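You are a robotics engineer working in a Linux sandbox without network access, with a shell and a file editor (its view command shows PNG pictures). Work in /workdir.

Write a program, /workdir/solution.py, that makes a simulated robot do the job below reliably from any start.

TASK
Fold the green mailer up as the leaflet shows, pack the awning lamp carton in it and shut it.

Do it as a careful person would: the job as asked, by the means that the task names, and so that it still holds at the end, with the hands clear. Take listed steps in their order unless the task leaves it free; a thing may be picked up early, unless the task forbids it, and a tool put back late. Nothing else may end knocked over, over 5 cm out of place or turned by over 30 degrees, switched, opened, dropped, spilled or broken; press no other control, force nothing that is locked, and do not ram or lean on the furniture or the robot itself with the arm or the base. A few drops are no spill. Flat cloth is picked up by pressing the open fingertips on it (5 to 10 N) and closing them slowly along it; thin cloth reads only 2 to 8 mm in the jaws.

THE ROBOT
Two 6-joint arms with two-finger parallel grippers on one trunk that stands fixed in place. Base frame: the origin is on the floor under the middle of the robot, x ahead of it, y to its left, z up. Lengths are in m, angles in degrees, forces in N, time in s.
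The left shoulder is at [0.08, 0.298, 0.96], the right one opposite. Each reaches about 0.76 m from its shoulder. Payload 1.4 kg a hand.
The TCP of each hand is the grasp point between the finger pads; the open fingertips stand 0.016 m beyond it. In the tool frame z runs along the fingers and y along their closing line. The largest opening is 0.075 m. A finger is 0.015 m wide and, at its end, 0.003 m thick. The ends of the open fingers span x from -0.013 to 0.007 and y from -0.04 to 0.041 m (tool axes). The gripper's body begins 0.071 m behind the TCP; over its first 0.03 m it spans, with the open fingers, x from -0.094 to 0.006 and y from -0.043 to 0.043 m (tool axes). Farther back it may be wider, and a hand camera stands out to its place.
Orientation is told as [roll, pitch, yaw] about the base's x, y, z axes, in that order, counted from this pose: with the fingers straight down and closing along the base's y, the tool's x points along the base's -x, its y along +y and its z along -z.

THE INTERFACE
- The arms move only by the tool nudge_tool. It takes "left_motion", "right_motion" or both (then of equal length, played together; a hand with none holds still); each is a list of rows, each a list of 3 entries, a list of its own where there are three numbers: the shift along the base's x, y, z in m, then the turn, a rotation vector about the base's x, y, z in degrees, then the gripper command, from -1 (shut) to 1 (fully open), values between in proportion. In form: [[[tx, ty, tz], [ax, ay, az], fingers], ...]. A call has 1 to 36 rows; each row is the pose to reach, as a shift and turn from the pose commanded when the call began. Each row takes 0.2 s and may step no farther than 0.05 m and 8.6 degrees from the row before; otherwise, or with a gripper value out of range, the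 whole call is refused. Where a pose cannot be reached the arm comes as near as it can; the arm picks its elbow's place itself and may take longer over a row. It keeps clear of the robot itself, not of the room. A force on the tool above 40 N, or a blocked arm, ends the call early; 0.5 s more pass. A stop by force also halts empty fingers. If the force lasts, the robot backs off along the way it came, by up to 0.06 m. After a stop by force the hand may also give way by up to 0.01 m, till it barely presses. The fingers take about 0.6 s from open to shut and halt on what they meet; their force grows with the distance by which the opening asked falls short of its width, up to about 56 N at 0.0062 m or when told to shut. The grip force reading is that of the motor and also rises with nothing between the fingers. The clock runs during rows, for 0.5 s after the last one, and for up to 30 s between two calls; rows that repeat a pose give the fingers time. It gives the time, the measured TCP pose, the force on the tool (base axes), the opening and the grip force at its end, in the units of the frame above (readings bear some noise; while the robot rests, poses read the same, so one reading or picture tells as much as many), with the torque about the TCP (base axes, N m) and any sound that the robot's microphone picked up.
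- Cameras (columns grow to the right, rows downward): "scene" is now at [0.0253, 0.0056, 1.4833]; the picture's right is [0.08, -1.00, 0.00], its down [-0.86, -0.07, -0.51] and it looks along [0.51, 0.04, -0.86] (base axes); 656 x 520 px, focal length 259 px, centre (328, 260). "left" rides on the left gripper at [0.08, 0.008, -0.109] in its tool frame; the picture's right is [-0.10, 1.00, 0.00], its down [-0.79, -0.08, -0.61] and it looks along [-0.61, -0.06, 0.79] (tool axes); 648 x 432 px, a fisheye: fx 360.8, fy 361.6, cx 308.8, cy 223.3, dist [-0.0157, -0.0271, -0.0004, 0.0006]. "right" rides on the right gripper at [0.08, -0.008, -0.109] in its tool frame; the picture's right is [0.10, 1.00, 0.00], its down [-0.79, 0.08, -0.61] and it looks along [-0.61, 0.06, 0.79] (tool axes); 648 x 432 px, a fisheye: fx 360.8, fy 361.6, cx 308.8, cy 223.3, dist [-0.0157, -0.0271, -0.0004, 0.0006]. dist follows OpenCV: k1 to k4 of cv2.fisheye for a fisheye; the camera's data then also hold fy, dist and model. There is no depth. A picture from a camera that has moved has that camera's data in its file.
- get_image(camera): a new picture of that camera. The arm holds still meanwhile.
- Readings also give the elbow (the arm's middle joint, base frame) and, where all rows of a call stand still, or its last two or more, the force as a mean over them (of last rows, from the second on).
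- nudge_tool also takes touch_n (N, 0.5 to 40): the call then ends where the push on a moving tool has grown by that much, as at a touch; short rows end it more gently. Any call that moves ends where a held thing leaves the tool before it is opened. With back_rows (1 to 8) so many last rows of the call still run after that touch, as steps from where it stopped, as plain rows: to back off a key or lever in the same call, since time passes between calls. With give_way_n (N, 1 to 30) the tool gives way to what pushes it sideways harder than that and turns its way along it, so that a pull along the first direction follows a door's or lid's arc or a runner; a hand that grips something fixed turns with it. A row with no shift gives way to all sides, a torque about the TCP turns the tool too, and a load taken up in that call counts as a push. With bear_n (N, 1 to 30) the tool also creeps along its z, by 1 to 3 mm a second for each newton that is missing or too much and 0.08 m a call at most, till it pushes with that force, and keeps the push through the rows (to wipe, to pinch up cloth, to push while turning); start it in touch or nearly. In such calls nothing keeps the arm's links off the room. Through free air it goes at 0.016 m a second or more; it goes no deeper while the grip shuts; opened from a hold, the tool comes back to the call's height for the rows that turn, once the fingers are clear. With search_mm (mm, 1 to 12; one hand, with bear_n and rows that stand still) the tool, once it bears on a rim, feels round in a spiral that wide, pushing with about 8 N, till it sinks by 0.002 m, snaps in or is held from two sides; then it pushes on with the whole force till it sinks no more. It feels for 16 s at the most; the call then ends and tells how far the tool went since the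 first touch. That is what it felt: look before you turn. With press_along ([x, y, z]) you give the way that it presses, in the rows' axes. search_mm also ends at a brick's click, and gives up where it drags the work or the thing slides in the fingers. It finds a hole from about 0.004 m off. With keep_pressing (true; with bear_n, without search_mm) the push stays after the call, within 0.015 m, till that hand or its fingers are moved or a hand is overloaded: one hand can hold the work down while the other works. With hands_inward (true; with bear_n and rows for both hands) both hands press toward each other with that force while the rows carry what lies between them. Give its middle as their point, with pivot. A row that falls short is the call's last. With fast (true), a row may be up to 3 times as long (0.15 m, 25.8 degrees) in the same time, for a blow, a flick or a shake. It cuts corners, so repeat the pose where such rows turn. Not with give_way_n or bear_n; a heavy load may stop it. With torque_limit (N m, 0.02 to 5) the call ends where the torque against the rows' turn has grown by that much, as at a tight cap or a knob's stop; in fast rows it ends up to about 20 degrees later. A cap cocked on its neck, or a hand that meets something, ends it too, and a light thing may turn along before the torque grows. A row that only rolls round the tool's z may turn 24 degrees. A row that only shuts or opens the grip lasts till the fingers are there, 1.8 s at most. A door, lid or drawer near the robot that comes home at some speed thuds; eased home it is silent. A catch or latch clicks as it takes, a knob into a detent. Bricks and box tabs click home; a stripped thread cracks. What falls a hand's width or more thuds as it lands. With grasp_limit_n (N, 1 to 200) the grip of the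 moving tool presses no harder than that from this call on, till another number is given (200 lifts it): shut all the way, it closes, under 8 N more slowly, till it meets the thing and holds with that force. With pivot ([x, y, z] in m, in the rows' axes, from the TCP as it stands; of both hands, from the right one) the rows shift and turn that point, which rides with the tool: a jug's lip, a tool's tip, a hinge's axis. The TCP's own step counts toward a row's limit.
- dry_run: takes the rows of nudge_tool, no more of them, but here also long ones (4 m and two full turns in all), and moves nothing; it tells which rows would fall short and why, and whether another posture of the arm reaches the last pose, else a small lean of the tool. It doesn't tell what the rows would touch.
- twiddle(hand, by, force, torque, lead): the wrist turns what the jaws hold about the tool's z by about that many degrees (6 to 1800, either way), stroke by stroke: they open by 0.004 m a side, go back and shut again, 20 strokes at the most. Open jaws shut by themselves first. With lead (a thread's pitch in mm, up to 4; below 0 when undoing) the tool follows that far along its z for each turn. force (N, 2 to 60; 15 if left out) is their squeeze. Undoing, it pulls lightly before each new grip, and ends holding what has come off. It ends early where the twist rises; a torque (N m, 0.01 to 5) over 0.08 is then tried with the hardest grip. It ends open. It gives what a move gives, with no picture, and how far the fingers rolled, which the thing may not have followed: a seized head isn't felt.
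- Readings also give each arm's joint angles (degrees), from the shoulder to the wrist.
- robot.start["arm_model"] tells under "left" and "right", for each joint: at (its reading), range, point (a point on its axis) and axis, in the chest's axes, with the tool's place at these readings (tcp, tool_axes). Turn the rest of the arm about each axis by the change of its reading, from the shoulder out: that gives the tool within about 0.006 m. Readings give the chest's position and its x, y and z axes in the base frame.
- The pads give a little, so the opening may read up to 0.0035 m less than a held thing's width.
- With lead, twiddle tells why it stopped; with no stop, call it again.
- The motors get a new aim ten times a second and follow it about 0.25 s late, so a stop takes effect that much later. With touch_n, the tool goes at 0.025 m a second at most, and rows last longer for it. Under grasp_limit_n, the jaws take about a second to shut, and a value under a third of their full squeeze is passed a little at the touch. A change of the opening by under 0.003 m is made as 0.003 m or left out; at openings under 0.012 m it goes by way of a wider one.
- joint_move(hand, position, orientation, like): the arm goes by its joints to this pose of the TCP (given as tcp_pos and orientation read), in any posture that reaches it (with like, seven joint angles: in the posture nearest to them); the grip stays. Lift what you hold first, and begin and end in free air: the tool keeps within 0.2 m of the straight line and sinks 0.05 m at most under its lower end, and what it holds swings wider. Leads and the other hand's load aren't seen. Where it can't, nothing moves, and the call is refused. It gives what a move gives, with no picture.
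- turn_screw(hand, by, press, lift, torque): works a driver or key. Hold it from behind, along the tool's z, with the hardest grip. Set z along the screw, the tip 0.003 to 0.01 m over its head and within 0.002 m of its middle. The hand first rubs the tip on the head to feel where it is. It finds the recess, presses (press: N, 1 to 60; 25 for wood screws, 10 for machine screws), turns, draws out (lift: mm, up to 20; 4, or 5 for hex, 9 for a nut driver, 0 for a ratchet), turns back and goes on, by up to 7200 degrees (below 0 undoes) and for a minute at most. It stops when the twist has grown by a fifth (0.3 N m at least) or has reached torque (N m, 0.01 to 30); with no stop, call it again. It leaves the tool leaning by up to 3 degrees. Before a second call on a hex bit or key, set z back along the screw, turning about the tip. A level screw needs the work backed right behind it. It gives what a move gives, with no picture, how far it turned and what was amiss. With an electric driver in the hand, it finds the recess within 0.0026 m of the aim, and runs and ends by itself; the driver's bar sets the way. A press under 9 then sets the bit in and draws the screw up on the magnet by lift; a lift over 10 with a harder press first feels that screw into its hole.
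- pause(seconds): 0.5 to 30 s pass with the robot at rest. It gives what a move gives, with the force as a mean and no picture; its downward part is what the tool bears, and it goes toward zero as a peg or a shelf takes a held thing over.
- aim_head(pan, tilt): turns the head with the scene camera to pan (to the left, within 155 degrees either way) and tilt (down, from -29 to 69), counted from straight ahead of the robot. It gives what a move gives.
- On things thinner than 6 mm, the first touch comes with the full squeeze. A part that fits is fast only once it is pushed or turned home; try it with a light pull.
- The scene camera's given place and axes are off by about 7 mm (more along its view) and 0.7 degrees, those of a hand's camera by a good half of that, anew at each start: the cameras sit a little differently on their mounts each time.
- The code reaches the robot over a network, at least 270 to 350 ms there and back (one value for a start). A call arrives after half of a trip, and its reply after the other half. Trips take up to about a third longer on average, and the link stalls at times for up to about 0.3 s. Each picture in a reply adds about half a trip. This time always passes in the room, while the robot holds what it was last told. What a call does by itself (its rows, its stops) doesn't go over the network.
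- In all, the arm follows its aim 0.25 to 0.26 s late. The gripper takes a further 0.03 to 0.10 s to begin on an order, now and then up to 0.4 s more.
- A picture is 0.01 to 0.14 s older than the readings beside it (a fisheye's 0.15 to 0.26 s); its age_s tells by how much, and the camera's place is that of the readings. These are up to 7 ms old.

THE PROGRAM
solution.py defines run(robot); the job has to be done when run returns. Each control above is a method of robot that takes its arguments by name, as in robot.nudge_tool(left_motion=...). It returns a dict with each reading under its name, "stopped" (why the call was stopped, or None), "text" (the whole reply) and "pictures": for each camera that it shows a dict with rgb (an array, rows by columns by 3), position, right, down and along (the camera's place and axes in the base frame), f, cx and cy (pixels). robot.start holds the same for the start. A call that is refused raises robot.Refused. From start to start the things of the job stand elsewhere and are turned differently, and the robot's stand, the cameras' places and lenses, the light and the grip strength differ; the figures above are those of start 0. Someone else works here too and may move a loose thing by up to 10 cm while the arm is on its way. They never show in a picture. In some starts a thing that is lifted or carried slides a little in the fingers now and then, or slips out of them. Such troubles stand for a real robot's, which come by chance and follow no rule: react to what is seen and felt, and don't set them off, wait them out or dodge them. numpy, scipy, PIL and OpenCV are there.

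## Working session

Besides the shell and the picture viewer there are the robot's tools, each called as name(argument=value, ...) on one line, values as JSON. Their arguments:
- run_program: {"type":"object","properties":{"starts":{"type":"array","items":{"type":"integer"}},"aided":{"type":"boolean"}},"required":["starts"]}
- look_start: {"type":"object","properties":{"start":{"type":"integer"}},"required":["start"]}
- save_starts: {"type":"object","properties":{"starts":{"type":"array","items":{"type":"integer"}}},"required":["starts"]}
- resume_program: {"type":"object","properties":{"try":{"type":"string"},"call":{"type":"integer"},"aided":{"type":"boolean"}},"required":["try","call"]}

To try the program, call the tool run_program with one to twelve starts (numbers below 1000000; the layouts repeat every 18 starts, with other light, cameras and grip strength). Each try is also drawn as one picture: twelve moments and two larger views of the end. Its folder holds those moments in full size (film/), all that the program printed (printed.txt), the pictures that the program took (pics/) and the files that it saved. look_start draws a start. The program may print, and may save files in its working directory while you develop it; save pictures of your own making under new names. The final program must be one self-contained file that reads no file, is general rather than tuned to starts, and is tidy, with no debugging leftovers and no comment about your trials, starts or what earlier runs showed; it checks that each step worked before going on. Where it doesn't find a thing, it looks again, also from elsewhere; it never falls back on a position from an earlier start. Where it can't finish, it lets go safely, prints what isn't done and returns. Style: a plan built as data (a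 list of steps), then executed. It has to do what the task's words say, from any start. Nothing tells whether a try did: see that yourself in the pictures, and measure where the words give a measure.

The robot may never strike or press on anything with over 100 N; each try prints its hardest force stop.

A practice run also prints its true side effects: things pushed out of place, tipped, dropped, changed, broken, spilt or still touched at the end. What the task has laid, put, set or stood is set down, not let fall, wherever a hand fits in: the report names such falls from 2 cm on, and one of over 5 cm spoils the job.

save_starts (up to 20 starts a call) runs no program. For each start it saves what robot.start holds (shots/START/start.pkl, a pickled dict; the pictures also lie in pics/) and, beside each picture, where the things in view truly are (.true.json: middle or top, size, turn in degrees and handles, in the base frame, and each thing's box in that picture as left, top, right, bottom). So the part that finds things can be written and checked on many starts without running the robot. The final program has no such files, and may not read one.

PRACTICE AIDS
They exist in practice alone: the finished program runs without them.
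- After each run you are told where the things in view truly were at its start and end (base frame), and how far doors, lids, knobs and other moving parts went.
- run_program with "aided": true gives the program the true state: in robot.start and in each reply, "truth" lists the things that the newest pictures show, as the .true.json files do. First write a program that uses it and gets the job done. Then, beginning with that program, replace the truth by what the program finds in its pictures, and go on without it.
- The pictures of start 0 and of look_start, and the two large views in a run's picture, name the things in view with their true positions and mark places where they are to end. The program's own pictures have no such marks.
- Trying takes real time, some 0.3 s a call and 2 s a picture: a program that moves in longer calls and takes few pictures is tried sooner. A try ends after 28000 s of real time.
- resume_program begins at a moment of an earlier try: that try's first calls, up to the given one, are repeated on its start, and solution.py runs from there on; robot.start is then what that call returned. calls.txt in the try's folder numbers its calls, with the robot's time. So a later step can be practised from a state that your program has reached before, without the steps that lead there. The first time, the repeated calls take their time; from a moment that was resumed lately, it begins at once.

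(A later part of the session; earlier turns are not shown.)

```bash
cd /workdir; cat tools/ds.py tools/rl.py exp/dev.py src/cam.py; cat /tmp/f1.py
```

```text
"""ds.py RUN... : index of real looks -> /tmp/ds.pkl"""
import sys,pickle,glob,json,numpy as np
sys.path.insert(0,'/workdir/tools')
from rl import *
G=load(); out=[]
for run in sys.argv[1:]:
    L=runlog(run); calls=[e['call'] for e in L['log'] if e['name']=='get_image']
    F=sorted((f for f in glob.glob(f'/workdir/runs/{run}/pics/*.png') if '/000_' not in f),key=lambda f:int(f.split('/')[-1].split('_')[0]))
    for look in L['looks']:
        job=rebuild(G,run,look,'after'); before=rebuild(G,run,look); k=next(i for i,c in enumerate(calls) if c>look['call']); views=[]
        for j,side in enumerate([None,*look['sides']]):
            v=G['View'].__new__(G['View']); J=json.load(open(F[k+j][:-4]+'.json')); v.side=side
            v.read=G['pose'](G['Rotation'].from_matrix(np.column_stack([J['right'],J['down'],J['along']])).as_matrix(),J['position'])
            if side: v.joints,v.mount=job.arms[side].joints,job.mounts[side]
            job.belief.set_camera(v); views.append((F[k+j],side,v.T))
        out.append(dict(run=run,call=look['call'],box=job.box,views=views,true=look['angles'],fresh={n for n,c in look['when'].items() if c>look['call']},after=dict(job.angle),before=dict(before.angle),ranges=before.belief.ranges,fixed=job.belief.fixed))
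pickle.dump(out,open('/tmp/ds.pkl','wb')); print(len(out))
"""replay of real looks. usage: rl.py RUN call [call...]  -> out/m.png (red: estimate, cyan: true angles at the estimated pose)"""
import sys,os,pickle,numpy as np,cv2,functools
sys.path.insert(0,'/workdir/tools')
from mont import montage
def load(prog='/tmp/p.py'):
    os.makedirs('/tmp/rl',exist_ok=True); os.chdir('/tmp/rl'); G={}; exec(compile(open(prog).read(),prog,'exec'),G); G['print']=print; return G
@functools.lru_cache(2)
def runlog(run): return pickle.load(open(f'/workdir/runs/{run}/log.pkl','rb'))
class Fake:
    def __init__(s,run,entries): s.e=list(entries); s.run=run
    def get_image(s,camera): return dict(pictures={camera:picture(s.run,s.e.pop(0)['call'],camera)})
def picture(run,call,camera):
    import json,glob; F=sorted((f for f in glob.glob(f'/workdir/runs/{run}/pics/*.png') if '/000_' not in f),key=lambda f:int(f.split('/')[-1].split('_')[0])); f=F[[e['call'] for e in runlog(run)['log'] if e['name']=='get_image'].index(call)][:-4]; assert f.endswith(camera); return {**json.load(open(f+'.json')),'rgb':cv2.imread(f+'.png')[:,:,::-1]}
def rebuild(G,run,look,when='before'):
    L=runlog(run); job=G['Job'].__new__(G['Job']); job.arms={s:G['Arm'].__new__(G['Arm']) for s in G['SIDES']}; job.belief=G['Belief'](); job.angle={}; job.attempt=0
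    job.table=G['Table'].__new__(G['Table']); vars(job.table).update(L['table']); G['thaw'](job,look[when]); G['D'].job=job
    job.robot=Fake(run,(e for e in L['log'] if e['call']>look['call'] and e['name']=='get_image')); return job
def replay(G,run,look,pre=None):
    job=rebuild(G,run,look); views=[]; v=job.view
    job.view=lambda *a: (views.append(v(*a)),views[-1])[1]
    if pre: pre(job)
    G['_look'](job,*[job.arms[s] for s in look['sides']]); return job,views
def overlay(G,job,view,sets,scale=2,crop=True):
    job.belief.set_camera(view); im=cv2.resize(np.ascontiguousarray(view.rgb),None,fx=scale,fy=scale,interpolation=cv2.INTER_CUBIC); P=[]
    for angles,col in sets:
        for n,M in G['carried'](job.box,G['fold'](angles)).items():
            p=view.project(G['apply'](M,G['MAILER'].rings[n])); P.append(p)
            if col: cv2.polylines(im,[np.round(((p+0.5)*scale-0.5)*8).astype(np.int32)],True,col,1,cv2.LINE_AA,3)
    P=np.vstack(P)*scale; a=np.maximum(P.min(0)-25,0).astype(int); b=(P.max(0)+25).astype(int)
    return im[a[1]:b[1],a[0]:b[0]] if crop else im
def fit(im,w,h):
    s=min(w/im.shape[1],h/im.shape[0]); im=cv2.resize(im,None,fx=s,fy=s,interpolation=cv2.INTER_AREA); out=np.zeros((h,w,3),np.uint8); out[:im.shape[0],:im.shape[1]]=im[:h,:w]; return out
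if __name__=='__main__':
    G=load(); ims=[]; labels=[]; run=None; plain=os.environ.get('PLAIN')
    for a in sys.argv[1:]:
        if '_' in a: run=a; continue
        look=min(runlog(run)['looks'],key=lambda l:abs(l['call']-int(a))); job,views=replay(G,run,look)
        print(run,look['call'],' '.join(f"{G['ABBR'][n]}:{job.angle[n]:.0f}/{v:.0f}" for n,v in look['angles'].items() if abs(job.angle[n]-v)>4))
        for v in views: ims.append(fit(overlay(G,job,v,[({**job.angle,**look['angles']},None if plain else (0,255,255)),(job.angle,None if plain else (255,0,0))],4 if v.side is None else 2),660,440)); labels.append(f"{run} {look['call']} {v.side}")
    montage(ims,'/workdir/out/m.png',cols=2,labels=labels)


# ---- development wrapper
import sys,pickle,time,zlib,base64,traceback
np.set_printoptions(precision=4, suppress=True, linewidth=170)
_out=open('log.txt','w'); _print=print
def print(*a): _out.write(' '.join(map(str,a))+'\n'); _out.flush()
SIM=globals().get('SIM')
SHORT={'front wall':'front','back wall':'back','lid':'lid','tuck flap':'flap'}
for _s in SIDES:
    SHORT.update({_s+' front ear':_s+' front ear',_s+' back ear':_s+' back ear',_s+' outer wall':_s+' outer',_s+' wall top':_s+' top',_s+' inner wall':_s+' inner',_s+' lid wing':_s+' wing'})
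ABBR={n:''.join(w[0] for w in n.split()).upper() if ' ' in n else n for n in PANELS}
class D:
    job=None; calls=0; box=None; carton=None; angles={}; tilt=(0,0); shown={}; log=[]; states={}; looks=[]; t=0; planned=None; plan=None; when={}; t0=time.time(); counts=[]; ctilt=0; stage=None
def observe(r):
    D.t=r.get('time_s',D.t)
    for t in r.get('truth') or []:
        n=t['name'][13:]
        if t['name']=='green mailer': D.box=pose(rz(np.radians(t['yaw'])),[t['centre'][0],t['centre'][1],0.74]); D.tilt=(t['tilt'],round(t['centre'][2]*1e3-741.5))
        elif n in SHORT: D.angles[SHORT[n]]=t['now']; D.when[SHORT[n]]=D.calls
        elif 'carton' in t['name']: D.carton=pose(rz(np.radians(t['yaw'])),t['centre']); D.ctilt=t['tilt']
class Spy:
    def __init__(self,robot): self._r=robot; self.Refused=robot.Refused; self.start=robot.start; observe(robot.start)
    def __getattr__(self,name):
        def call(**kw):
            if D.t>globals().get('LIMIT',1500): raise KeyError('too long')
            r=getattr(self._r,name)(**kw); D.calls+=1; observe(r)
            extra=[l for l in r['text'].split('\n') if l.strip() and not l.startswith(('left_','right_','chest','head','time_s','stops so far','left joints','right joints'))]
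            if extra and not r.get('pictures'): print('   TEXT',D.calls,' '.join(extra).replace('out of reach, approached as far as the arm can','SHORT').replace('; the commanded pose is now the measured one','')[:230])
            if not SIM: D.log.append(dict(call=D.calls,name=name,kw=kw,r={k:v for k,v in r.items() if k!='pictures'},want={s:(a.want,a.offset,a.push) for s,a in D.job.arms.items()}))
            return r
        return call
def mm(v): return str((np.asarray(v)*1e3).round().astype(int).tolist()).replace(' ','')
def where(T): return f'{T[0,3]*1e3:.0f},{T[1,3]*1e3:.0f},{bearing(T):.0f}'
def trace(tag,*more):
    job=D.job; B=job.box if D.box is None else D.box; angles=D.angles or job.angle
    def tip(a): return apply(inverse(B)@(SIM.body(a.side+'T') if SIM else a.measured()),vec(0,0,TIP))
    text=' '.join(map(str,(tag,*more)))
    if tag=='option' and any(f.name=='carton_move' for f in traceback.extract_stack()): return
    if tag in('option','travel spare','plan','aside','packing'): return print('     ',text)
    print(('' if tag=='==' else '  ')+f"{text} [{D.calls}] {D.t:.0f}s @{where(B)}"+(f' tilt{D.tilt}' if D.tilt[0] or abs(D.tilt[1])>1 else ''),
          '' if tag=='==' else ' '.join(f"{s[0]}{mm(tip(a))}w{a.opening*1e3:.0f}" for s,a in job.arms.items() if tip(a)[2]<0.12 or a.opening<0.07),
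          ' '.join(f'{ABBR[k]}={v:.0f}' for k,v in angles.items() if abs(v-D.shown.get(k,0))>2.5))
    if SIM and SIM.P.get('contacts'): print('      ',' '.join(f'{a}|{b}:{f:.1f}' for (a,b),f in sorted(SIM.contacts().items(),key=lambda x:-x[1])[:12] if f>0.4 and 'carton' not in a).replace('left','L').replace('right','R'))
    D.shown={k:v if abs(v-D.shown.get(k,0))>2.5 else D.shown.get(k,0) for k,v in angles.items()}
    if SIM and SIM.P.get('film'): SIM.film.append((text[:28],SIM.shot(**SIM.P.get('view',{}))))
    if not SIM and tag in globals().get('PICS',()): [job.robot.get_image(camera=c) for c in ('scene','left','right')]
def freeze(job):
    return pickle.dumps(dict(arms={s:vars(a) for s,a in job.arms.items()},belief=vars(job.belief),mounts=job.mounts,places=job.places,clicks=job.clicks,calls=D.calls))
def thaw(job,st):
    st=pickle.loads(st)
    for s,a in job.arms.items(): vars(a).update(st['arms'][s])
    vars(job.belief).update(st['belief']); job.mounts,job.places,job.clicks,D.calls=st['mounts'],st['places'],st['clicks'],st['calls']; job.recall()
_init,_look,_absorb,_do_step,_make_plan,_survey,_run,_find=Job.__init__,Job.look,Belief.absorb,do_step,make_plan,survey,run,Job.find_again
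def init(self,robot): D.job=self; _init(self,robot)
def absorb(self,view): n=_absorb(self,view); D.counts.append(n); return n
def look(self,*arms):
    D.counts=[]; before=freeze(self); c0=D.calls
    if SIM and SIM.P.get('blind'):
        self.pause(0.2); b=self.belief; b.ranges={}; b.x[:3]=*D.box[:2,3],np.radians(bearing(D.box)); b.x[3:6]=*D.carton[:2,3],np.radians(bearing(D.carton))
        for n,k in CREASE_AT.items():
            if n not in b.fixed: b.x[k]=np.radians(D.angles[n])
        for a in arms: b.x[JOINTS_AT[a.side][0]]=solve(a.side,pose(p=SIM.rng.normal(0,SIM.P.get('err',0),3))@SIM.body(a.side+'T'))[0]-a.joints
        self.recall(); return True
    ok=_look(self,*arms); text=''
    D.looks.append(dict(call=c0,before=before,after=freeze(self),sides=[a.side for a in arms],box=D.box,carton=D.carton,angles=dict(D.angles),when=dict(D.when)))
    if D.box is not None:
        E=inverse(D.box)@self.box; text=f'box{mm(E[:2,3])}{bearing(E):+.0f} '
        if self.belief.carton_on_table and D.carton is not None: E=inverse(inverse(D.box)@D.carton)@inverse(self.box)@self.carton; text+=f'carton{mm(E[:2,3])}{(bearing(E)+90)%180-90:+.0f} '
        if SIM: text+=' '.join(a.side[0]+mm(apply(inverse(self.box)@a.measured(),TIP*UP)-apply(inverse(D.box)@SIM.body(a.side+'T'),TIP*UP)) for a in arms)+' '
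        text+=' '.join(f'{ABBR[n]}:{self.angle[n]:.0f}/{v:.0f}' for n,v in D.angles.items() if abs(self.angle[n]-v)>4 and D.when[n]>c0)
    else: text=f'@{where(self.box)}'
    print('    look',c0,''.join(a.side[0] for a in arms),str(D.counts).replace(' ',''),text,'' if ok else 'MOVED'); return ok
Job.__init__,Job.look,Belief.absorb=init,look,absorb
def survey(job):
    if 'STATE' not in globals(): return _survey(job)
    S=pickle.loads(zlib.decompress(base64.b85decode(STATE))); job.table=Table.__new__(Table); vars(job.table).update(S['table']); thaw(job,S['planned']); D.resume=S
def make_plan(job):
    D.planned=freeze(job); D.plan=_make_plan(job); D.index={id(s):(i,k) for i,(_,st) in enumerate(D.plan) for k,s in enumerate(st)}; D.full=list(D.plan); D.skip=None
    if 'STATE' in globals():
        i,k=globals().get('AT') or D.resume['at']; thaw(job,D.resume['state']); D.skip=[id(s) for s in D.plan[i][1][:k]]; del D.plan[:i]
    if SIM and 'upto' in SIM.P: D.plan[:]=[s for s in D.plan if D.full.index(s)<SIM.P['upto']]
    return D.plan
def do_step(job,step):
    if D.skip and id(step)==D.skip[0]: return D.skip.pop(0)
    i=D.full.index(D.plan[0]); k=[id(s) for s in D.full[i][1]].index(id(step)); first=all(at!=(i,k) for at,_ in D.states.values()); D.states.setdefault(D.calls,((i,k),freeze(job)))
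    if k==0 and first and i!=D.stage: print('STAGE',i,D.plan[0][0])
    if SIM and k==0 and i!=D.stage and SIM.P.get('frm')!=i: pickle.dump(dict(world=SIM.snapshot(),table=vars(job.table),planned=D.planned,state=freeze(job),at=(i,0)),open(f'/tmp/snap/{SIM.number}_{i}.pkl','wb'))
    D.stage=i
    return _do_step(job,step)
_recover=recover
def recover(job):
    trace('RECOVER'); D.recovered=getattr(D,'recovered',0)+1
    if D.recovered>(SIM.P.get('recover',9) if SIM else globals().get('RECOVERIES',4)): raise KeyError('too many failures')
    _recover(job)
def run(robot):
    if 'STATE' in globals(): globals()['fit_mount']=lambda *a: None; robot.start['pictures']={s:None for s in SIDES}; _V=View; globals()['View']=lambda p,*a: p and _V(p,*a)
    try: _run(Spy(robot))
    except Exception: print(traceback.format_exc()[-900:])
    job=D.job; B=job.box if D.box is None else D.box
    if D.carton is not None: print('END',' '.join(f'{ABBR[k]}={v:.0f}' for k,v in D.angles.items() if 'ear' not in k and 'top' not in k),'carton',mm((inverse(B)@D.carton)[:3,3]),round(bearing(inverse(B)@D.carton)),f'{D.t:.0f}s')
    if not SIM: pickle.dump(dict(log=D.log,states=D.states,looks=D.looks,planned=D.planned,table=job.table and vars(job.table)),open('log.pkl','wb')); print('real',round(time.time()-D.t0),'cpu',round(time.process_time()))
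    return job
def why(job,arm,w,placed):
    other=job.other(arm); q,told=postures_of(job,arm,w); c=balls(arm.side,q,w.opening); r=BALL_RADIUS-WORKING; P=apply(inverse(job.box),c)
    near=min((float((MAILER.clearance({n:M},P)-r).min()),ABBR[n],int((MAILER.clearance({n:M},P)-r).argmin())) for n,M in placed.items())
    return dict(q=np.degrees(told).round().astype(int).tolist(),body=round(body_clearance(arm.side,balls(arm.side,told,w.opening))*1e3),arm=round(arm_clearance(c,balls(other.side,other.joints+other.offset,other.opening))*1e3),leaf=round((job.table.from_leaflet(c)-BALL_RADIUS).min()*1e3),card=(round(near[0]*1e3),*near[1:]))


class View:
    """A picture with its lens. `read` is the camera's pose as the robot tells it, `T` as it is believed to be.
    A hand's picture also has that arm's side and joint readings, and the camera's pose on the hand."""

    def __init__(self, picture, side=None, joints=None, mount=None):
        self.rgb, self.side, self.joints, self.mount = np.asarray(picture["rgb"]), side, joints, mount
        axes = np.column_stack([picture["right"], picture["down"], picture["along"]])
        self.T = self.read = pose(Rotation.from_matrix(axes).as_matrix(), picture["position"])
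        self.colours = Colours(self.rgb)
        self.focal = vec(picture["f"], picture.get("fy", picture["f"]))
        self.centre = vec(picture["cx"], picture["cy"])
        self.dist = np.asarray(picture["dist"]) if picture.get("model") == "fisheye" else None

    def bend(self, angle):
        a2 = angle * angle
        return angle * (1 + a2 * (self.dist[0] + a2 * (self.dist[1] + a2 * (self.dist[2] + a2 * self.dist[3]))))

    def pixels(self, points):
        """Pixels of points that are given in the camera's own frame."""
        if self.dist is None:
            return points[..., :2] / np.maximum(points[..., 2:], 1e-3) * self.focal + self.centre
        r = np.maximum(np.linalg.norm(points[..., :2], axis=-1, keepdims=True), 1e-9)
        angle = np.minimum(np.arctan2(r, points[..., 2:]), 1.45)
        return points[..., :2] / r * self.bend(angle) * self.focal + self.centre

    def project(self, points):
        return self.pixels(apply(inverse(self.T), points))


def sample(image, pixels):
    """An image's values at pixels; 0 outside it."""
    flat = pixels.reshape(-1, 2).astype(np.float32)
    rows = np.pad(flat, ((0, 256 - len(flat) % 256), (0, 0))).reshape(-1, 256, 2)
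    return cv2.remap(image, rows[..., 0], rows[..., 1], cv2.INTER_LINEAR, borderValue=0).ravel()[:len(flat)].reshape(pixels.shape[:-1])
import sys; sys.path.insert(0,'/workdir/tools')
from rl import *
import json
from scipy import ndimage
G=load(); DS=pickle.load(open('/tmp/ds.pkl','rb')); ims=[]
for run,call in (('042_start15',335),('042_start10',273),('042_start0',443),('042_start7',204)):
  d=next(d for d in DS if d['run']==run and d['call']==call)
  for f,side,T in d['views']:
    rgb=cv2.imread(f)[:,:,::-1]; C=G['Colours'](rgb); green=C.edges[G['MAILER']][0]
    s=1.3 if side else 0.6
    r,g,b=cv2.split(cv2.GaussianBlur(rgb.astype(np.float32),(0,0),s))
    def grad(a): return np.hypot(cv2.Sobel(a,-1,1,0),cv2.Sobel(a,-1,0,1))/8*(2.5 if side else 1.2)
    line=np.maximum(grad(np.log(g+10))/0.15,grad((g-r)/(g+r+12))/0.08)
    k=np.ones((9,9) if side else (4,4),np.uint8); tint=(g-r)/(g+r+12)
    cut=cv2.morphologyEx(tint,cv2.MORPH_BLACKHAT,k)/0.2
    near=cv2.dilate(green,np.ones((7,7) if side else (3,3),np.uint8))
    im=np.dstack([np.clip(cut,0,1)*near,np.clip(line,0,1)*near,green*0.5])
    if not side: im=im[130:330,170:400]; rgb=rgb[130:330,170:400]
    ims.append(fit(np.uint8(im*255),500,335))
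montage(ims,'/workdir/out/m.png',cols=2,labels=['']*8)
```

```bash
cd /workdir; cat src/lid.py src/carton.py
```

```text
def fold_flap(job, arm, to=118):
    """Pinches the tuck flap by its corner and turns it over, while the lid leans back."""
    start = job.angle

    def angles(t, option):
        return {**start, "flap": start["flap"] + t * (to - start["flap"]), "lid": start["lid"] + t * (option[0] - start["lid"])}

    def at(t, option, loaded=True):
        now, slant = angles(t, option), np.radians(option[1])
        placed, pointing = fold(now), -np.cos(slant) * AWAY - np.sin(slant) * arm.out
        tip = apply(placed["flap"], 0.066 * arm.out + vec(0, 0.292, CARD / 2))
        flap, lid = (loaded * spring(name, now[name], start[name]) for name in ("flap", "lid"))
        push = placed["lid"][:3, 2] * (lid - flap) / (FLAP_V - LID_V)
        return way(tip, placed["flap"][:3, :3] @ aim(pointing, option[2] * np.cross(pointing, UP)), 0, push=push,
                   twist=flap * RIGHT + np.cross((crease("flap", now)[0] - tip) * (0, 1, 1), push))

    options = [(lid, slant, camera) for lid in (-15, -22, -30) for slant in (70, 55, 80) for camera in (-1, 1)]
    option = first_with_room(job, arm, options, lambda o: [
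        (along(at(0, o), -0.07).but(opening=0.036), {}), *[(at(t, o), angles(t, o)) for t in (1, 0.5, 0)]], 0.018)
    pinch(job, arm, lambda: at(0, option, False), "lid", "flap")
    start = dict(job.angle)
    job.bend({"flap": rest_after(to) - 5, "lid": min(start["lid"], option[0] / 2)}, 6)
    job.go(arm, *[at(t, option) for t in steps(0, 1, 0.05)], step=0.015)
    trace('folded', option)
    job.go(arm, *[at(t, option, False) for t in steps(1, (rest_after(to) - start["flap"]) / (to - start["flap"]), 0.06)], step=0.015)
    unpinch(job, arm)


FINGER_END = np.array([(x, y, 0) for x in (-0.0076, 0.006) for y in (0, 0.0025)])


def fold_wing(job, arm, wait=10):
    """One finger turns a wing from behind; then the other gets behind the lid, and they squeeze the two together."""
    name, start = arm.side + " wing", job.angle

    def angles(angle):
        return {**start, name: angle, "lid": start["lid"] + np.interp(angle, (0, 25, 60, 85, 105), (0, 8, 8, 4, 0))}

    def at(angle, option, loaded=True):
        lean, camera, turned = option
        placed = fold(angles(angle))
        a, behind_lid = np.radians(turned * np.interp(angle, (120, 165), (1, 0))), -placed["lid"][:3, 2]
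        down = -placed["lid"][:3, 1]
        level = np.cos(a) * arm.out + np.sin(a) * behind_lid
        R = aim(np.cos(np.radians(lean)) * down - np.sin(np.radians(lean)) * level, camera * down)
        touch = apply(placed[name], (WING_U + np.interp(angle, (0, 90, 140), (0.035, 0.037, 0.034))) * arm.out + 0.205 * AWAY)
        normal = placed[name][:3, 2]
        across = R[:, 1] * np.sign(R[:, 1] @ behind_lid)
        tip = touch - normal * max(0, (FINGER_END * (1, np.sign(R[:, 1] @ -across), 1) @ R.T @ normal).max())
        to_lid = apply(inverse(placed["lid"]), tip)[2] / (across @ behind_lid)
        opening = np.clip(to_lid + np.interp(angle, (85, 100, 120), (0.03, 0.008, 0)), 0.008, OPEN) if angle > 85 else OPEN
        push = loaded * spring(name, angle, start[name]) / 0.036 * normal
        return way(tip, R, opening, -behind_lid, push=push - (angle > 100) * (push @ behind_lid) * behind_lid)

    options = [(lean, camera, turned) for turned in (15, 8, 0) for lean in (80, 70, 60, 50, 40) for camera in (1, -1)]
    option = first_with_room(job, arm, options, lambda o: [
        (at(start[name], o).but(shift=0.03 * arm.out + 0.012 * AWAY), {}), *[(at(a, o), angles(a)) for a in (170, 130, 90, 45)]])
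    arrive(job, arm, at(start[name], option, False).but(shift=0.012 * AWAY + 0.04 * arm.out), name)
    start = dict(job.angle)
    job.bend({name: 102}, 6)
    job.go(arm, at(start[name], option, False).but(shift=0.012 * AWAY), *[at(a, option) for a in steps(start[name], 100, 8)], step=0.012, grip=25)
    trace('turned', option)
    job.go(arm, *[at(a, option) for a in steps(100, 165, 6)], *[at(170, option, False).but(opening=0)] * 3, step=0.012)
    trace('squeezed')
    expect(0.003 < arm.opening < 0.016, f"the {name} has slipped")
    job.pause(wait)
    free = at(85, option, False)
    job.go(arm, *[at(a, option, False) for a in steps(170, 85, 12)], free.but(shift=0.03 * arm.out), step=0.015, grip=200)


def close_lid(job, arm, half=45, turned=52, entered=70):
    """One finger presses on the tuck flap and so lowers the lid, while the second keeps it from springing up. The other hand
    backs the box up, and the flap is turned in behind the front wall. At last the lid is pressed home."""
    start, helper = job.angle, job.other(arm)

    def angles(slope):
        rest = start["flap"]
        return {**start, "lid": slope, "flap": np.interp(slope, (min(start["lid"], 14), 15, half, turned), (rest, rest + 8, rest + 12, 116))}

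    def axes(lean, option):
        return aim(about(vec(0, 0, 0), RIGHT, lean)[:3, :3] @ -UP - np.tan(np.radians(option[2])) * arm.out, arm.out)

    def at(slope, option, loaded=True):
        now = angles(slope)
        placed = fold(now)
        R = axes(np.clip(slope + now["flap"] / 2 - 90, np.interp(slope, (10, 45), (option[1], 5)), 30), option)
        front = apply(placed["flap"], option[0] * arm.out + (FLAP_V + 0.034) * AWAY)
        span = (0.002 + apply(inverse(placed["lid"]), front)[2]) / abs(R[:, 1] @ placed["lid"][:3, 2])
        levers = [np.cross(RIGHT, front - crease(name, now)[0]) for name in ("lid", "flap")]
        push = np.linalg.solve([*levers, RIGHT], [spring(name, now[name], start[name]) for name in ("lid", "flap")] + [0])
        return way(front, R, span if slope >= half else at(half, option).opening, -AWAY, push=loaded * push, pace=0.008)

    def pressing(slope, force):
        M = fold(angles(slope))["lid"]
        return way(apply(M, option[0] * arm.out + (FLAP_V - 0.025) * AWAY), axes(np.interp(slope, (entered, 85), (28, 10)), option), 0.06, AWAY, push=force * M[:3, 2], pace=GENTLE)

    def backing(option, posture):
        tip = apply(fold(start)["back"], option[0] * arm.out + posture[2] * helper.out + vec(0, HALF_V + 0.05, -0.006))
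        return way(tip, leaning(np.sin(np.radians(posture[0])) * helper.out - np.cos(np.radians(posture[0])) * AWAY, posture[1], helper.out), 0)

    def rooms_of(both):
        yield room(job, helper, backing(*both).but(push=-6 * AWAY), partner=at(turned, both[0]).but(shift=0.012 * AWAY)) - 0.004
        yield from (room(job, helper, backing(*both).but(shift=h * (UP + 0.5 * AWAY)), fold(angles(half)), partner=at(half, both[0])) for h in (0, 0.05))
        yield from (room(job, arm, at(a, both[0]), fold(angles(a))) for a in (start["lid"], entered, turned, 30))

    option, posture = best_of([((u, lean, slant), (bearing, slope, aside)) for aside in (0.005, 0.014) for u in (-0.02, -0.035) for lean, slant in ((14, 18), (22, 18), (14, 28), (22, 28))
                               for bearing in (120, 110, 130) for slope in (45, 55)], rooms_of)
    arrive(job, arm, at(start["lid"], option, False).but(shift=0.03 * UP, pace=FAST), "lid", "flap")
    start, stop = dict(job.angle), backing(option, posture)
    job.bend({"lid": half, "flap": start["flap"] + 25}, 10)
    job.go(arm, at(start["lid"], option, False).but(shift=0.008 * UP), *[at(a, option) for a in steps(start["lid"], half, 3)], grip=200)
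    trace('lowered', option, posture)
    arrive(job, helper, stop.but(shift=0.05 * UP + 0.025 * AWAY))
    job.bend({"lid": 88, "flap": 90}, 4)
    job.go(helper, stop.but(shift=0.012 * AWAY), stop, step=0.008)
    trace('backs')

    def backed(*ways):
        paths = {arm: ways, helper: [stop.but(push=-max(0, w.push[1] + 0.1 * (w.push[2] - 1.2)) * AWAY) for w in ways]}
        expect(job.move({a: [w.carried(job.box) for w in path] for a, path in paths.items()}), "the lid was stopped")

    backed(*[at(a, option) for a in steps(half, turned, 0.5)])
    trace('turned')
    backed(*[at(a, option) for a in steps(turned, entered, 1)])
    trace('entered')
    backed(*[pressing(entered + 4, 3)] * 2)
    job.go(arm, *[pressing(a, 4) for a in steps(entered + 4, 90, 2)], pressing(90, 8))
    trace('shut')
    job.go(helper, stop.but(shift=0.012 * AWAY), stop.but(shift=0.06 * UP + 0.025 * AWAY))
    job.pause(30)
    job.go(arm, pressing(90, 0), pressing(90, 0).but(shift=0.06 * UP, pace=FAST))
    for hand in (helper, arm):
        stand_by(job, hand)
    job.belief.question(("lid", "flap"), 80)
    job.look(helper, arm)


HALF_TURNS = [pose(rz(a)) for a in (0, np.pi)]

# Grips across the carton's width, in its frame: the hand's lean along it, its place along it, and the camera's side.
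CARTON_GRIPS = [way(vec(shift, 0, 0.002 - 0.008 * np.cos(np.radians(lean))), leaning(-RIGHT, lean, camera * RIGHT), OPEN)
                for lean, shift, camera in ((24, -0.02, -1), (32, -0.02, -1), (24, -0.008, -1), (12, -0.02, -1), (0, 0.015, 1),
                                            (15, 0, 1), (30, -0.01, 1), (42, -0.025, -1), (42, -0.025, 1))]


def carton_move(job, arm, goals, skews=((0, 0),), need=0.01):
    """How much room a hand has to take the carton and set it down, with its grip and its ways there.
    The jaws may be tilted and turned a little against the carton, which then settles in them."""
    placed, found = fold(job.angle), []

    def rooms_of(w):
        return (room(job, arm, w.but(shift=h * UP), placed) for h in (0, 0.06))

    for grip in CARTON_GRIPS:
        takes = [grip.carried(inverse(job.box) @ job.carton @ H @ pose(rz(np.radians(b)) @ rx(np.radians(a)))) for a, b in skews for H in HALF_TURNS]
        puts = [grip.but(opening=0.062).carried(inverse(job.box) @ goal @ H) for goal in goals for H in HALF_TURNS]
        take, put = (best_of(ways, rooms_of, need) for ways in (takes, puts))
        found.append((min(*rooms_of(take), *rooms_of(put)), grip, take, put))
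        if found[-1][0] >= need:
            break
    return max(found, key=lambda f: f[0])


def move_carton(job, arm, grip, take, put):
    """Takes the carton and sets it down; if the way is barred, it is set back."""
    on_carton = take.carried(inverse(job.carton) @ job.box)
    arrive(job, arm, take.but(shift=0.06 * UP))
    take = on_carton.carried(inverse(job.box) @ job.carton)
    job.go(arm, take.but(shift=0.03 * UP), take, step=0.012)
    job.go(arm, *[take.but(opening=0)] * 3, grip=9 + 3 * min(job.attempt, 2))
    trace('taken')
    expect(arm.opening > 0.045, "the jaws have missed the carton")
    arm.load, job.belief.carton_on_table = apply(inverse(grip.T), CARTON_POINTS), False
    try:
        for goal in (put, put, take):
            if arm.opening > 0.045 and carry(job, arm, goal.but(opening=0)):
                job.tries(arm, goal, goal, goal.but(shift=0.06 * UP), grip=200, step=0.02)
                return
        raise Failed("the carton has slipped from the jaws")
    finally:
        arm.load = None
        job.put(CARTON_AT, arm.measured() @ inverse(grip.T), 0.012)


def carry(job, arm, held):
    """Lifts the held carton, takes it over its place and lowers it till it bears; tells whether it got there."""
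    try:
        job.go(arm, slack(job.now(arm)).but(shift=max(0, 0.075 - job.now(arm).T[2, 3]) * UP), step=0.02)
        arrive(job, arm, held.but(shift=0.09 * UP - 0.03 * AWAY))
    except Failed:
        return False
    job.tries(arm, held.but(shift=0.075 * UP - 0.006 * AWAY), held.but(shift=0.012 * UP), held.but(push=-UP, pace=GENTLE), step=0.015)
    trace('set')
    return arm.opening > 0.045 and job.measured(arm)[2, 3] < held.T[2, 3] + 0.015


def draw_carton(job, arm):
    """Shut fingers reach over the carton's far edge and draw it toward the shoulder."""
    inward = unit((arm_base(arm.side) - job.carton[:3, 3]) * (1, 1, 0))
    near = np.sign(inward @ job.carton[:3, :3])

    def at(option, distance, force=0):
        tip = apply(job.carton, vec(0.032, -CARTON_SIZE[1] / 2, 0) * near + 0.012 * UP) - 0.018 * inward
        R = leaning(inward, option[0], inward) @ rz(np.radians(option[1]))
        return way(tip + distance * inward, R, 0, push=force * (0.4 * inward - UP)).carried(inverse(job.box))

    option = first_with_room(job, arm, [(lean, roll) for lean in range(30, 76, 3) for roll in (0, 45, -45, 70, -70)], lambda o: [
        (at(o, d, 2).but(shift=h * UP), {}) for d in (0, 0.08) for h in (0, 0.025)], 0.008)
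    arrive(job, arm, at(option, 0).but(shift=0.025 * UP))
    job.go(arm, at(option, 0).but(shift=0.02 * UP), at(option, 0).but(pace=GENTLE), at(option, 0, 2), at(option, 0.08, 2),
           at(option, 0.08), at(option, 0.075).but(shift=0.05 * UP), step=0.012)
    job.put(CARTON_AT, pose(p=0.06 * inward) @ job.carton, 0.02)


def bare_places(job, arm):
    """Poses for the carton on the bare table, handy for an arm and clear of the work; the best first."""
    handy = vec(0.34, -0.23 * MIRROR[arm.side])

    def merit(T):
        points = apply(T, CARTON_POINTS)
        spare = min(job.table.from_edge(points) - 0.02, job.table.from_others(points) - 0.04, from_work(job, points) - 0.015, 0)
        return 10 * min(spare, job.table.from_leaflet(points).min() - 0.08) - np.linalg.norm(T[:2, 3] - handy)

    shifts = [vec(x, y * MIRROR[arm.side]) for x in np.arange(-0.06, 0.25, 0.03) for y in np.arange(-0.33, 0.07, 0.03)]
    places = sorted((place_at(*handy + shift, yaw) @ CARTON_LYING for shift in shifts for yaw in (0, 45, 90, 135)), key=merit, reverse=True)
    return places[:10]


def set_aside(job, arm):
    """Brings the carton to a bare place beside the work, or at least nearer."""
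    free, *move = carton_move(job, arm, bare_places(job, arm), [(0, 0), *[(a, b) for a in (0, -12, 12) for b in (-15, 15)]])
    trace('aside', round(free, 3))
    if free > 0.008:
        move_carton(job, arm, *move)
    else:
        draw_carton(job, arm)


def pack(job, arm):
    """Lays the carton in the box, if the hand can take it there from where it lies; else it is brought to a better place."""
    places = [pose(rz(-MIRROR[arm.side] * np.radians(turned)), (0, v, CARD)) for turned, v in ((0, -0.004), (0, -0.01), (9, -0.005), (18, 0))]
    free, *move = carton_move(job, arm, [job.box @ T @ CARTON_LYING for T in places], need=0.008)
    trace('packing', round(free, 3))
    if free < 0.004 - 0.003 * job.attempt:
        return set_aside(job, arm)
    move_carton(job, arm, *move)
    for make_way in (stand_by, park):
        make_way(job, arm)
        view = job.view()
        found, share = search(view, job.table.evidence(view, CARTON), CARTON, CARTON_FACES, job.carton, 90)
        trace('packed', round(share, 2), (1e3 * (inverse(job.box) @ found)[:2, 3]).round())
        if share > 0.5:
            job.put(CARTON_AT, found)
            job.belief.carton_on_table = np.any(np.abs(inverse(job.box) @ found)[:2, 3] > (0.045, 0.045))
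            return
```

```bash
cd /workdir; cat src/motion.py src/route.py
```

```text
OPEN, TIP = 0.075, 0.0155
FAST, STEADY, GENTLE = 0.047, 0.015, 0.004
JOINT_FRICTION = np.radians([0.4, 0.88, 0.95, 1.05, 0.95, 1.0])
JOINT_STIFFNESS = vec(75, 75, 75, 13, 13, 10)


class Way:
    """A point on a hand's way: the tool's pose, the opening, the force and moment with which the fingertips push,
    and the longest row by which it is approached."""

    def __init__(self, T, opening, push=(0, 0, 0), twist=(0, 0, 0), pace=FAST):
        self.T, self.opening, self.push, self.twist, self.pace = T, opening, vec(*push), vec(*twist), pace

    def carried(self, M):
        return self.but(T=M @ self.T, push=M[:3, :3] @ self.push, twist=M[:3, :3] @ self.twist)

    def but(self, shift=(0, 0, 0), **changes):
        return Way(**{**vars(self), "T": pose(p=shift) @ self.T, **changes})

    def toward(self, other, t):
        opening = other.opening and (1 - t) * self.opening + t * other.opening
        return Way(blend(self.T, other.T, t), opening, (1 - t) * self.push + t * other.push, (1 - t) * self.twist + t * other.twist)


def way(tip, R, opening, finger=None, **more):
    """The fingertips' middle at `tip`, or the inner edge of the end of the finger that lies toward `finger`."""
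    across = 0 if finger is None else np.sign(R[:, 1] @ finger) * opening / 2
    return Way(pose(R, tip - R @ vec(0, across, TIP)), opening, **more)


def leaning(toward, degrees, camera):
    """Tool axes with the wrist leaning from the vertical toward a level direction."""
    a = np.radians(degrees)
    return aim(-np.sin(a) * unit(toward) - np.cos(a) * UP, camera)


def about(point, axis, degrees):
    R = turn(unit(axis) * np.radians(degrees))
    return pose(R, point - R @ point)


def steps(a, b, size):
    return np.linspace(a, b, int(np.ceil(abs(b - a) / size)) + 1)[1:]


def along(w, distance):
    return w.but(shift=distance * w.T[:3, 2])


def slack(w):
    return w.but(push=(0, 0, 0), twist=(0, 0, 0))


def parts(pairs, length, degrees):
    """Into how many parts the moves between pairs of poses must be cut to be that short."""
    return max(int(max(d / length, np.degrees(a) / degrees)) + 1 for d, a in (gap(A, B) for A, B in pairs))


# A commanded pose and opening, and by how much the joints are commanded beyond where they are wanted.
Row = namedtuple("Row", "T opening bias")


class Arm:
    """One arm: what it was told, what it reads, and how its true joint angles differ from those."""

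    def __init__(self, side, reply):
        self.side, self.out = side, MIRROR[side] * RIGHT
        self.offset, self.holding, self.load = np.zeros(6), None, None
        self.note(reply)
        self.asked = self.opening
        self.restart()

    def note(self, reply):
        self.reading, self.opening = read_pose(reply, self.side), reply[self.side + "_opening"]
        self.joints = solve(self.side, self.reading)[0]

    def restart(self):
        """After a stop the commanded pose is the measured one."""
        self.command, self.want, self.aim, self.adrift = self.reading, self.joints, self.joints, False
        self.lead, self.push, self.twist = np.zeros(6), np.zeros(3), np.zeros(3)

    def catch_up(self, bias):
        """Infers from the readings what the arm is commanded to."""
        self.want, self.push, self.twist, self.aim = self.joints, np.zeros(3), np.zeros(3), self.joints + bias
        self.command = forward(self.side, self.aim)

    def measured(self):
        return forward(self.side, self.joints + self.offset)

    def wanted(self):
        return Way(forward(self.side, self.want + self.offset), self.asked, self.push, self.twist)

    def keep_holding(self):
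        self.holding = self.want, self.push, self.twist

    def row_for(self, goal):
        """What to command so that the soft joints, against their friction, bring the tool to the goal."""
        q = np.clip(solve(self.side, goal.T)[0] - self.offset, JOINT_LOW, JOINT_HIGH)
        self.lead = np.clip(self.lead + (q - self.want) / np.radians(0.25), -1, 1)
        self.want, self.asked, self.push, self.twist = q, goal.opening, goal.push, goal.twist
        self.aim = np.clip(q + JOINT_FRICTION * self.lead + self.strain(q, goal), JOINT_LOW, JOINT_HIGH)
        return Row(forward(self.side, self.aim), goal.opening, self.aim - q)

    def strain(self, q, goal):
        """How far the joints yield under the push of a way."""
        wrench = np.r_[goal.push, goal.twist + np.cross(TIP * goal.T[:3, 2], goal.push)]
        return jacobian(self.side, q).T @ wrench / JOINT_STIFFNESS if wrench.any() else 0.0


class Rig:
    """The robot's two arms, and the clicks that it has heard."""

    def __init__(self, robot):
        self.robot, self.reply, self.clicks = robot, robot.start, 0
        self.arms = {side: Arm(side, robot.start) for side in SIDES}

    def note(self, reply):
        self.clicks += str(reply.get("heard")).count("click")
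        if "left_opening" in reply:
            self.reply = reply
            for arm in self.arms.values():
                arm.note(reply)
        return reply

    def other(self, arm):
        return self.arms["left" if arm.side == "right" else "right"]

    def pause(self, seconds):
        self.note(self.robot.pause(seconds=seconds))

    def renew_holds(self, busy):
        """A hand that holds the work down loses its push when either arm is stopped."""
        for arm in self.arms.values():
            if arm not in busy and arm.holding and not arm.push.any():
                want, push, twist = arm.holding
                T = forward(arm.side, want + arm.offset)
                self.send(self.in_reach([{arm: arm.row_for(Way(T, arm.asked, t * push, t * twist))} for t in (0.3, 0.6, 0.85, 1)]))

    def move(self, ways, grip=None):
        """Takes each arm through its list of ways, given in the base frame; tells whether it got through."""
        self.renew_holds(ways)
        paths, rows = [[arm.wanted(), *path] for arm, path in ways.items()], []
        for k in range(len(paths[0]) - 1):
            n = parts([(path[k].T, path[k + 1].T) for path in paths], min(path[k + 1].pace for path in paths), 8)
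            rows += [{arm: arm.row_for(path[k].toward(path[k + 1], (i + 1) / n)) for arm, path in zip(ways, paths)} for i in range(n)]
        for _ in range(len(rows) // 30 + 5):
            rows = self.in_reach(rows)
            self.send(rows[:36], grip)
            rows = self.still_to_do(rows)
            if not rows:
                return rows is not None
        for arm in ways:
            arm.catch_up(arm.lead * JOINT_FRICTION)
        return False

    @staticmethod
    def in_reach(rows):
        """The rows with others put between them where they lie too far apart."""
        fine, last = [], {arm: arm.command for arm in rows[0]}
        for row in rows:
            n = parts([(last[arm], r.T) for arm, r in row.items()], 0.049, 8.4)
            fine += [{arm: r._replace(T=blend(last[arm], r.T, (i + 1) / n)) for arm, r in row.items()} for i in range(n)]
            last = {arm: r.T for arm, r in row.items()}
        return fine

    def send(self, rows, grip=None):
        motions = {"grasp_limit_n": grip} if grip else {}
        for arm in rows[0]:
            C, arm.command = arm.command, rows[-1][arm].T
            motions[arm.side + "_motion"] = [
                [(T[:3, 3] - C[:3, 3]).tolist(), np.degrees(rotvec(T[:3, :3] @ C[:3, :3].T)).tolist(),
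                 float(np.clip(2 * opening / OPEN - 1, -1, 1))] for T, opening, _ in (row[arm] for row in rows)]
        if self.note(self.robot.nudge_tool(**motions))["stopped"]:
            for arm in self.arms.values():
                arm.command = arm.reading
                if arm not in rows[0]:
                    arm.restart()

    def still_to_do(self, rows):
        """The rows that are left after a call, or None where it has ended too badly to go on.
        It is harmless if card slips from jaws that are not meant to grip it, or if a row falls a little short."""
        stopped, text = self.reply["stopped"], self.reply["text"]
        slipped = re.search(r"row (\d+) \((\w+) hand\): the held thing left", stopped or "")
        short = re.search(r"(\w+) hand out of reach.*?row (\d+).*short by ([\d.]+) m and ([\d.]+) deg", text)
        if slipped and self.arms[slipped[2]] in rows[0] and rows[int(slipped[1]) - 1][self.arms[slipped[2]]].opening > 0.004:
            self.renew_holds(rows[0])
            return rows[int(slipped[1]) - 1:]
        if stopped:
            for arm in rows[0]:
                arm.restart()
            return None
        if not short:
            return rows[36:]
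        row = rows[int(short[2]) - 1]
        for arm, r in row.items():
            arm.adrift |= arm.side == short[1]
            arm.command = forward(arm.side, arm.joints + r.bias) if arm.side == short[1] else r.T
        if float(short[3]) < 0.012 and float(short[4]) < 7:
            return rows[int(short[2]):]
        for arm, r in row.items():
            arm.catch_up(r.bias)
        return None


def postures_of(job, arm, w):
    """The joint angles that an arm truly has at a way, and those that it is told."""
    q = solve(arm.side, job.box @ w.T)[0]
    return q, q - arm.offset + arm.strain(q, w.carried(job.box))


def room(job, arm, w, placed=None, whole=False, partner=None):
    """How much room an arm has at a way: to its joints' limits, the robot's body, the other arm and the things."""
    other, turning = job.other(arm), solve(arm.side, job.box @ w.T)[1]
    q, told = postures_of(job, arm, w)
    centres, as_told = balls(arm.side, q, w.opening), balls(arm.side, told, w.opening)
    theirs = postures_of(job, other, partner) if partner else (other.joints + other.offset, other.aim)
    radius = BALL_RADIUS - (0 if whole else WORKING)
    found = [0.15 * min(turning, (told - JOINT_LOW).min(), (JOINT_HIGH - told).min(), 1.35 - abs(q[4])),
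             0.05 * (min(q[2], told[2]) + np.pi / 2 - FOREARM_BEND - 0.25),
             body_clearance(arm.side, as_told), (centres[:, 2] - radius - TABLE).min(),
             *[arm_clearance(a, balls(other.side, b, (partner or other).opening)) for a, b in zip((centres, as_told), theirs)]]
    if job.table:
        found.append((job.table.from_leaflet(centres) - BALL_RADIUS).min())
    if job.belief.carton_on_table:
        found.append((box_clearance(job.carton, CARTON_SIZE, centres) - radius).min() + 0.008)
    if placed:
        found.append((MAILER.clearance(placed, apply(inverse(job.box), centres)) - radius).min())
    if placed and arm.load is not None:
        found.append(min(MAILER.clearance(placed, apply(w.T, arm.load)).min(), apply(w.T, arm.load)[:, 2].min()))
    return min(found)


def best_of(options, rooms_of, need=0.012):
    """The first option that leaves room enough everywhere, else the one that leaves most."""
    best, most = None, -np.inf
    for option in options:
        least = np.inf
        for free in rooms_of(option):
            least = min(least, free)
            if least <= most:
                break
        if least > most:
            best, most = option, least
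        if most >= need:
            break
    if most < 0.003: trace('option', len(options), round(most, 3))
    return best


def first_with_room(job, arm, options, make, need=0.012):
    """`make` gives an option's ways, each with the crease angles that have changed by then."""
    return best_of(options, lambda o: (room(job, arm, w, fold({**job.angle, **angles})) for w, angles in make(o)), need)


def by_joints(job, arm, a, b):
    """Ways from one way to another with the tool's place going straight and the wrist's joints turning evenly."""
    qa, qb = (solve(arm.side, job.box @ w.T)[0] for w in (a, b))
    count = int(max(gap(a.T, b.T)[0] / 0.045, np.abs(qb - qa).max() / 0.135)) + 1
    return [Way(pose(job.box[:3, :3].T @ forward(arm.side, qa + t * (qb - qa))[:3, :3], a.toward(b, t).T[:3, 3]),
                a.toward(b, t).opening) for t in np.arange(1, count + 1) / count]


def travel(job, arm, goal):
    """Takes the hand through free air, by the shortest of some detours that keeps it clear of everything."""
    if goal.opening < arm.opening - 0.01 and arm.load is None:
        job.go(arm, slack(job.now(arm)).but(opening=goal.opening), grip=200)
    here, placed = slack(job.now(arm)), fold(job.angle)

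    def lifted(w, height, shift):
        return w.but(shift=UP * max(0, height - w.T[2, 3]) + shift)

    shifts = [vec(0, 0, 0), -0.05 * AWAY, 0.07 * arm.out - 0.03 * AWAY, 0.04 * AWAY]
    routes = [[here, lifted(here, h, a), lifted(goal, h, b), goal] for h in (0.08, 0.12, 0.16, 0.2, 0.25) for a in shifts for b in shifts]
    routes.sort(key=lambda r: sum(gap(a.T, b.T)[0] for a, b in zip(r, r[1:])))
    direct = by_joints(job, arm, here, goal)
    for offset in sorted(np.random.default_rng(0).normal(0, 0.09, (120, 3)), key=np.linalg.norm):
        between = lifted(direct[len(direct) // 2], 0.1, vec(*offset[:2], abs(offset[2])))
        routes.append([here, lifted(here, 0.08, 0), between, lifted(goal, 0.08, 0), goal])
    ends = [(w.T, room(job, arm, w, placed, True)) for w in (here, goal)]
    best, most = None, -np.inf
    for route in routes:
        path, spare = [w for a, b in zip(route, route[1:]) for w in by_joints(job, arm, a, b)], 0.0
        for w in path:
            need = min(np.interp(gap(w.T, T)[0], (0, 0.04, 0.15), (min(free, 0.027) - 0.002, np.clip(free + 0.004, 0.006, 0.025), 0.025)) for T, free in ends)
            spare = min(spare, room(job, arm, w, placed, True) - need)
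            if spare <= most:
                break
        if spare > most:
            best, most = path, spare
        if most > -0.001:
            break
    if most < -0.003: trace('travel spare', round(most, 3), [round(f, 3) for _, f in ends])
    job.go(arm, *best)
    if arm.adrift:
        arm.catch_up(arm.lead * JOINT_FRICTION)
        arm.adrift = False


def arrive(job, arm, goal, *creases):
    """Travels to where a piece of work begins, and looks at it from there, above all at some creases."""
    travel(job, arm, goal)
    job.belief.question(creases)
    expect(job.look(arm), "something has been moved")


def park(job, arm):
    R = leaning(vec(-1, 0, 0), 0, vec(-1, 0, 0))
    travel(job, arm, way(vec(0.23, -0.52 * MIRROR[arm.side], 0.94), R, OPEN).carried(inverse(job.box)))


def let_go(job, arm):
    """Lifts a hand that has pressed the mailer down."""
    arm.holding, here = None, job.now(arm)
    free = slack(here)
    tops = [free.but(shift=h * UP + d * (arm.out - AWAY)) for h in (0.12, 0.09, 0.06) for d in (0, 0.02)]
    job.go(arm, here.but(push=0.5 * here.push), free, free.but(shift=0.03 * UP), first_with_room(job, arm, tops, lambda w: [(w, {})]))


def unpinch(job, arm):
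    arm.holding, held = None, job.now(arm)
    here = slack(held).but(T=job.measured(arm))
    loose = here.but(opening=0.03)
    job.go(arm, held.toward(here, 0.5), here.but(push=-UP), loose, loose, along(loose, -0.06).but(shift=0.02 * UP), grip=200)
    trace('let go')


def stand_by(job, arm):
    """Takes a hand aside, out of the other's way."""
    if arm.holding:
        let_go(job, arm)
    places = [way(u * arm.out + v * AWAY + 0.15 * UP, leaning(arm.out - AWAY, lean, k * arm.out - AWAY), OPEN)
              for u in (0.24, 0.32) for lean, k in ((25, 0.3), (10, 0.3), (25, 1.5)) for v in (-0.04, 0, 0.04, 0.08, 0.14, -0.1)]
    travel(job, arm, first_with_room(job, arm, places, lambda w: [(w, {})], 0.025))


def withdraw(job, arm):
    """Lets go of whatever a hand may have, and draws it back along its fingers."""
    arm.holding = None
    here = slack(job.now(arm)).but(T=job.measured(arm))
    loose = here.but(opening=min(OPEN, arm.opening + 0.016))
    backs = [along(loose, -d).but(shift=h * UP) for d, h in ((0.05, 0.02), (0.03, 0.04), (0.01, 0.05), (0, 0))]
    job.tries(arm, here, loose, loose, first_with_room(job, arm, backs, lambda w: [(w, {})], 0.004), step=0.015, grip=200)


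def give(job, arm, w, direction):
    """How far the soft joints let the tool yield for each newton from a direction."""
    J = jacobian(arm.side, solve(arm.side, job.box @ w.T)[0])[:3]
    return np.linalg.norm((J / JOINT_STIFFNESS) @ J.T @ job.box[:3, :3] @ direction)
```

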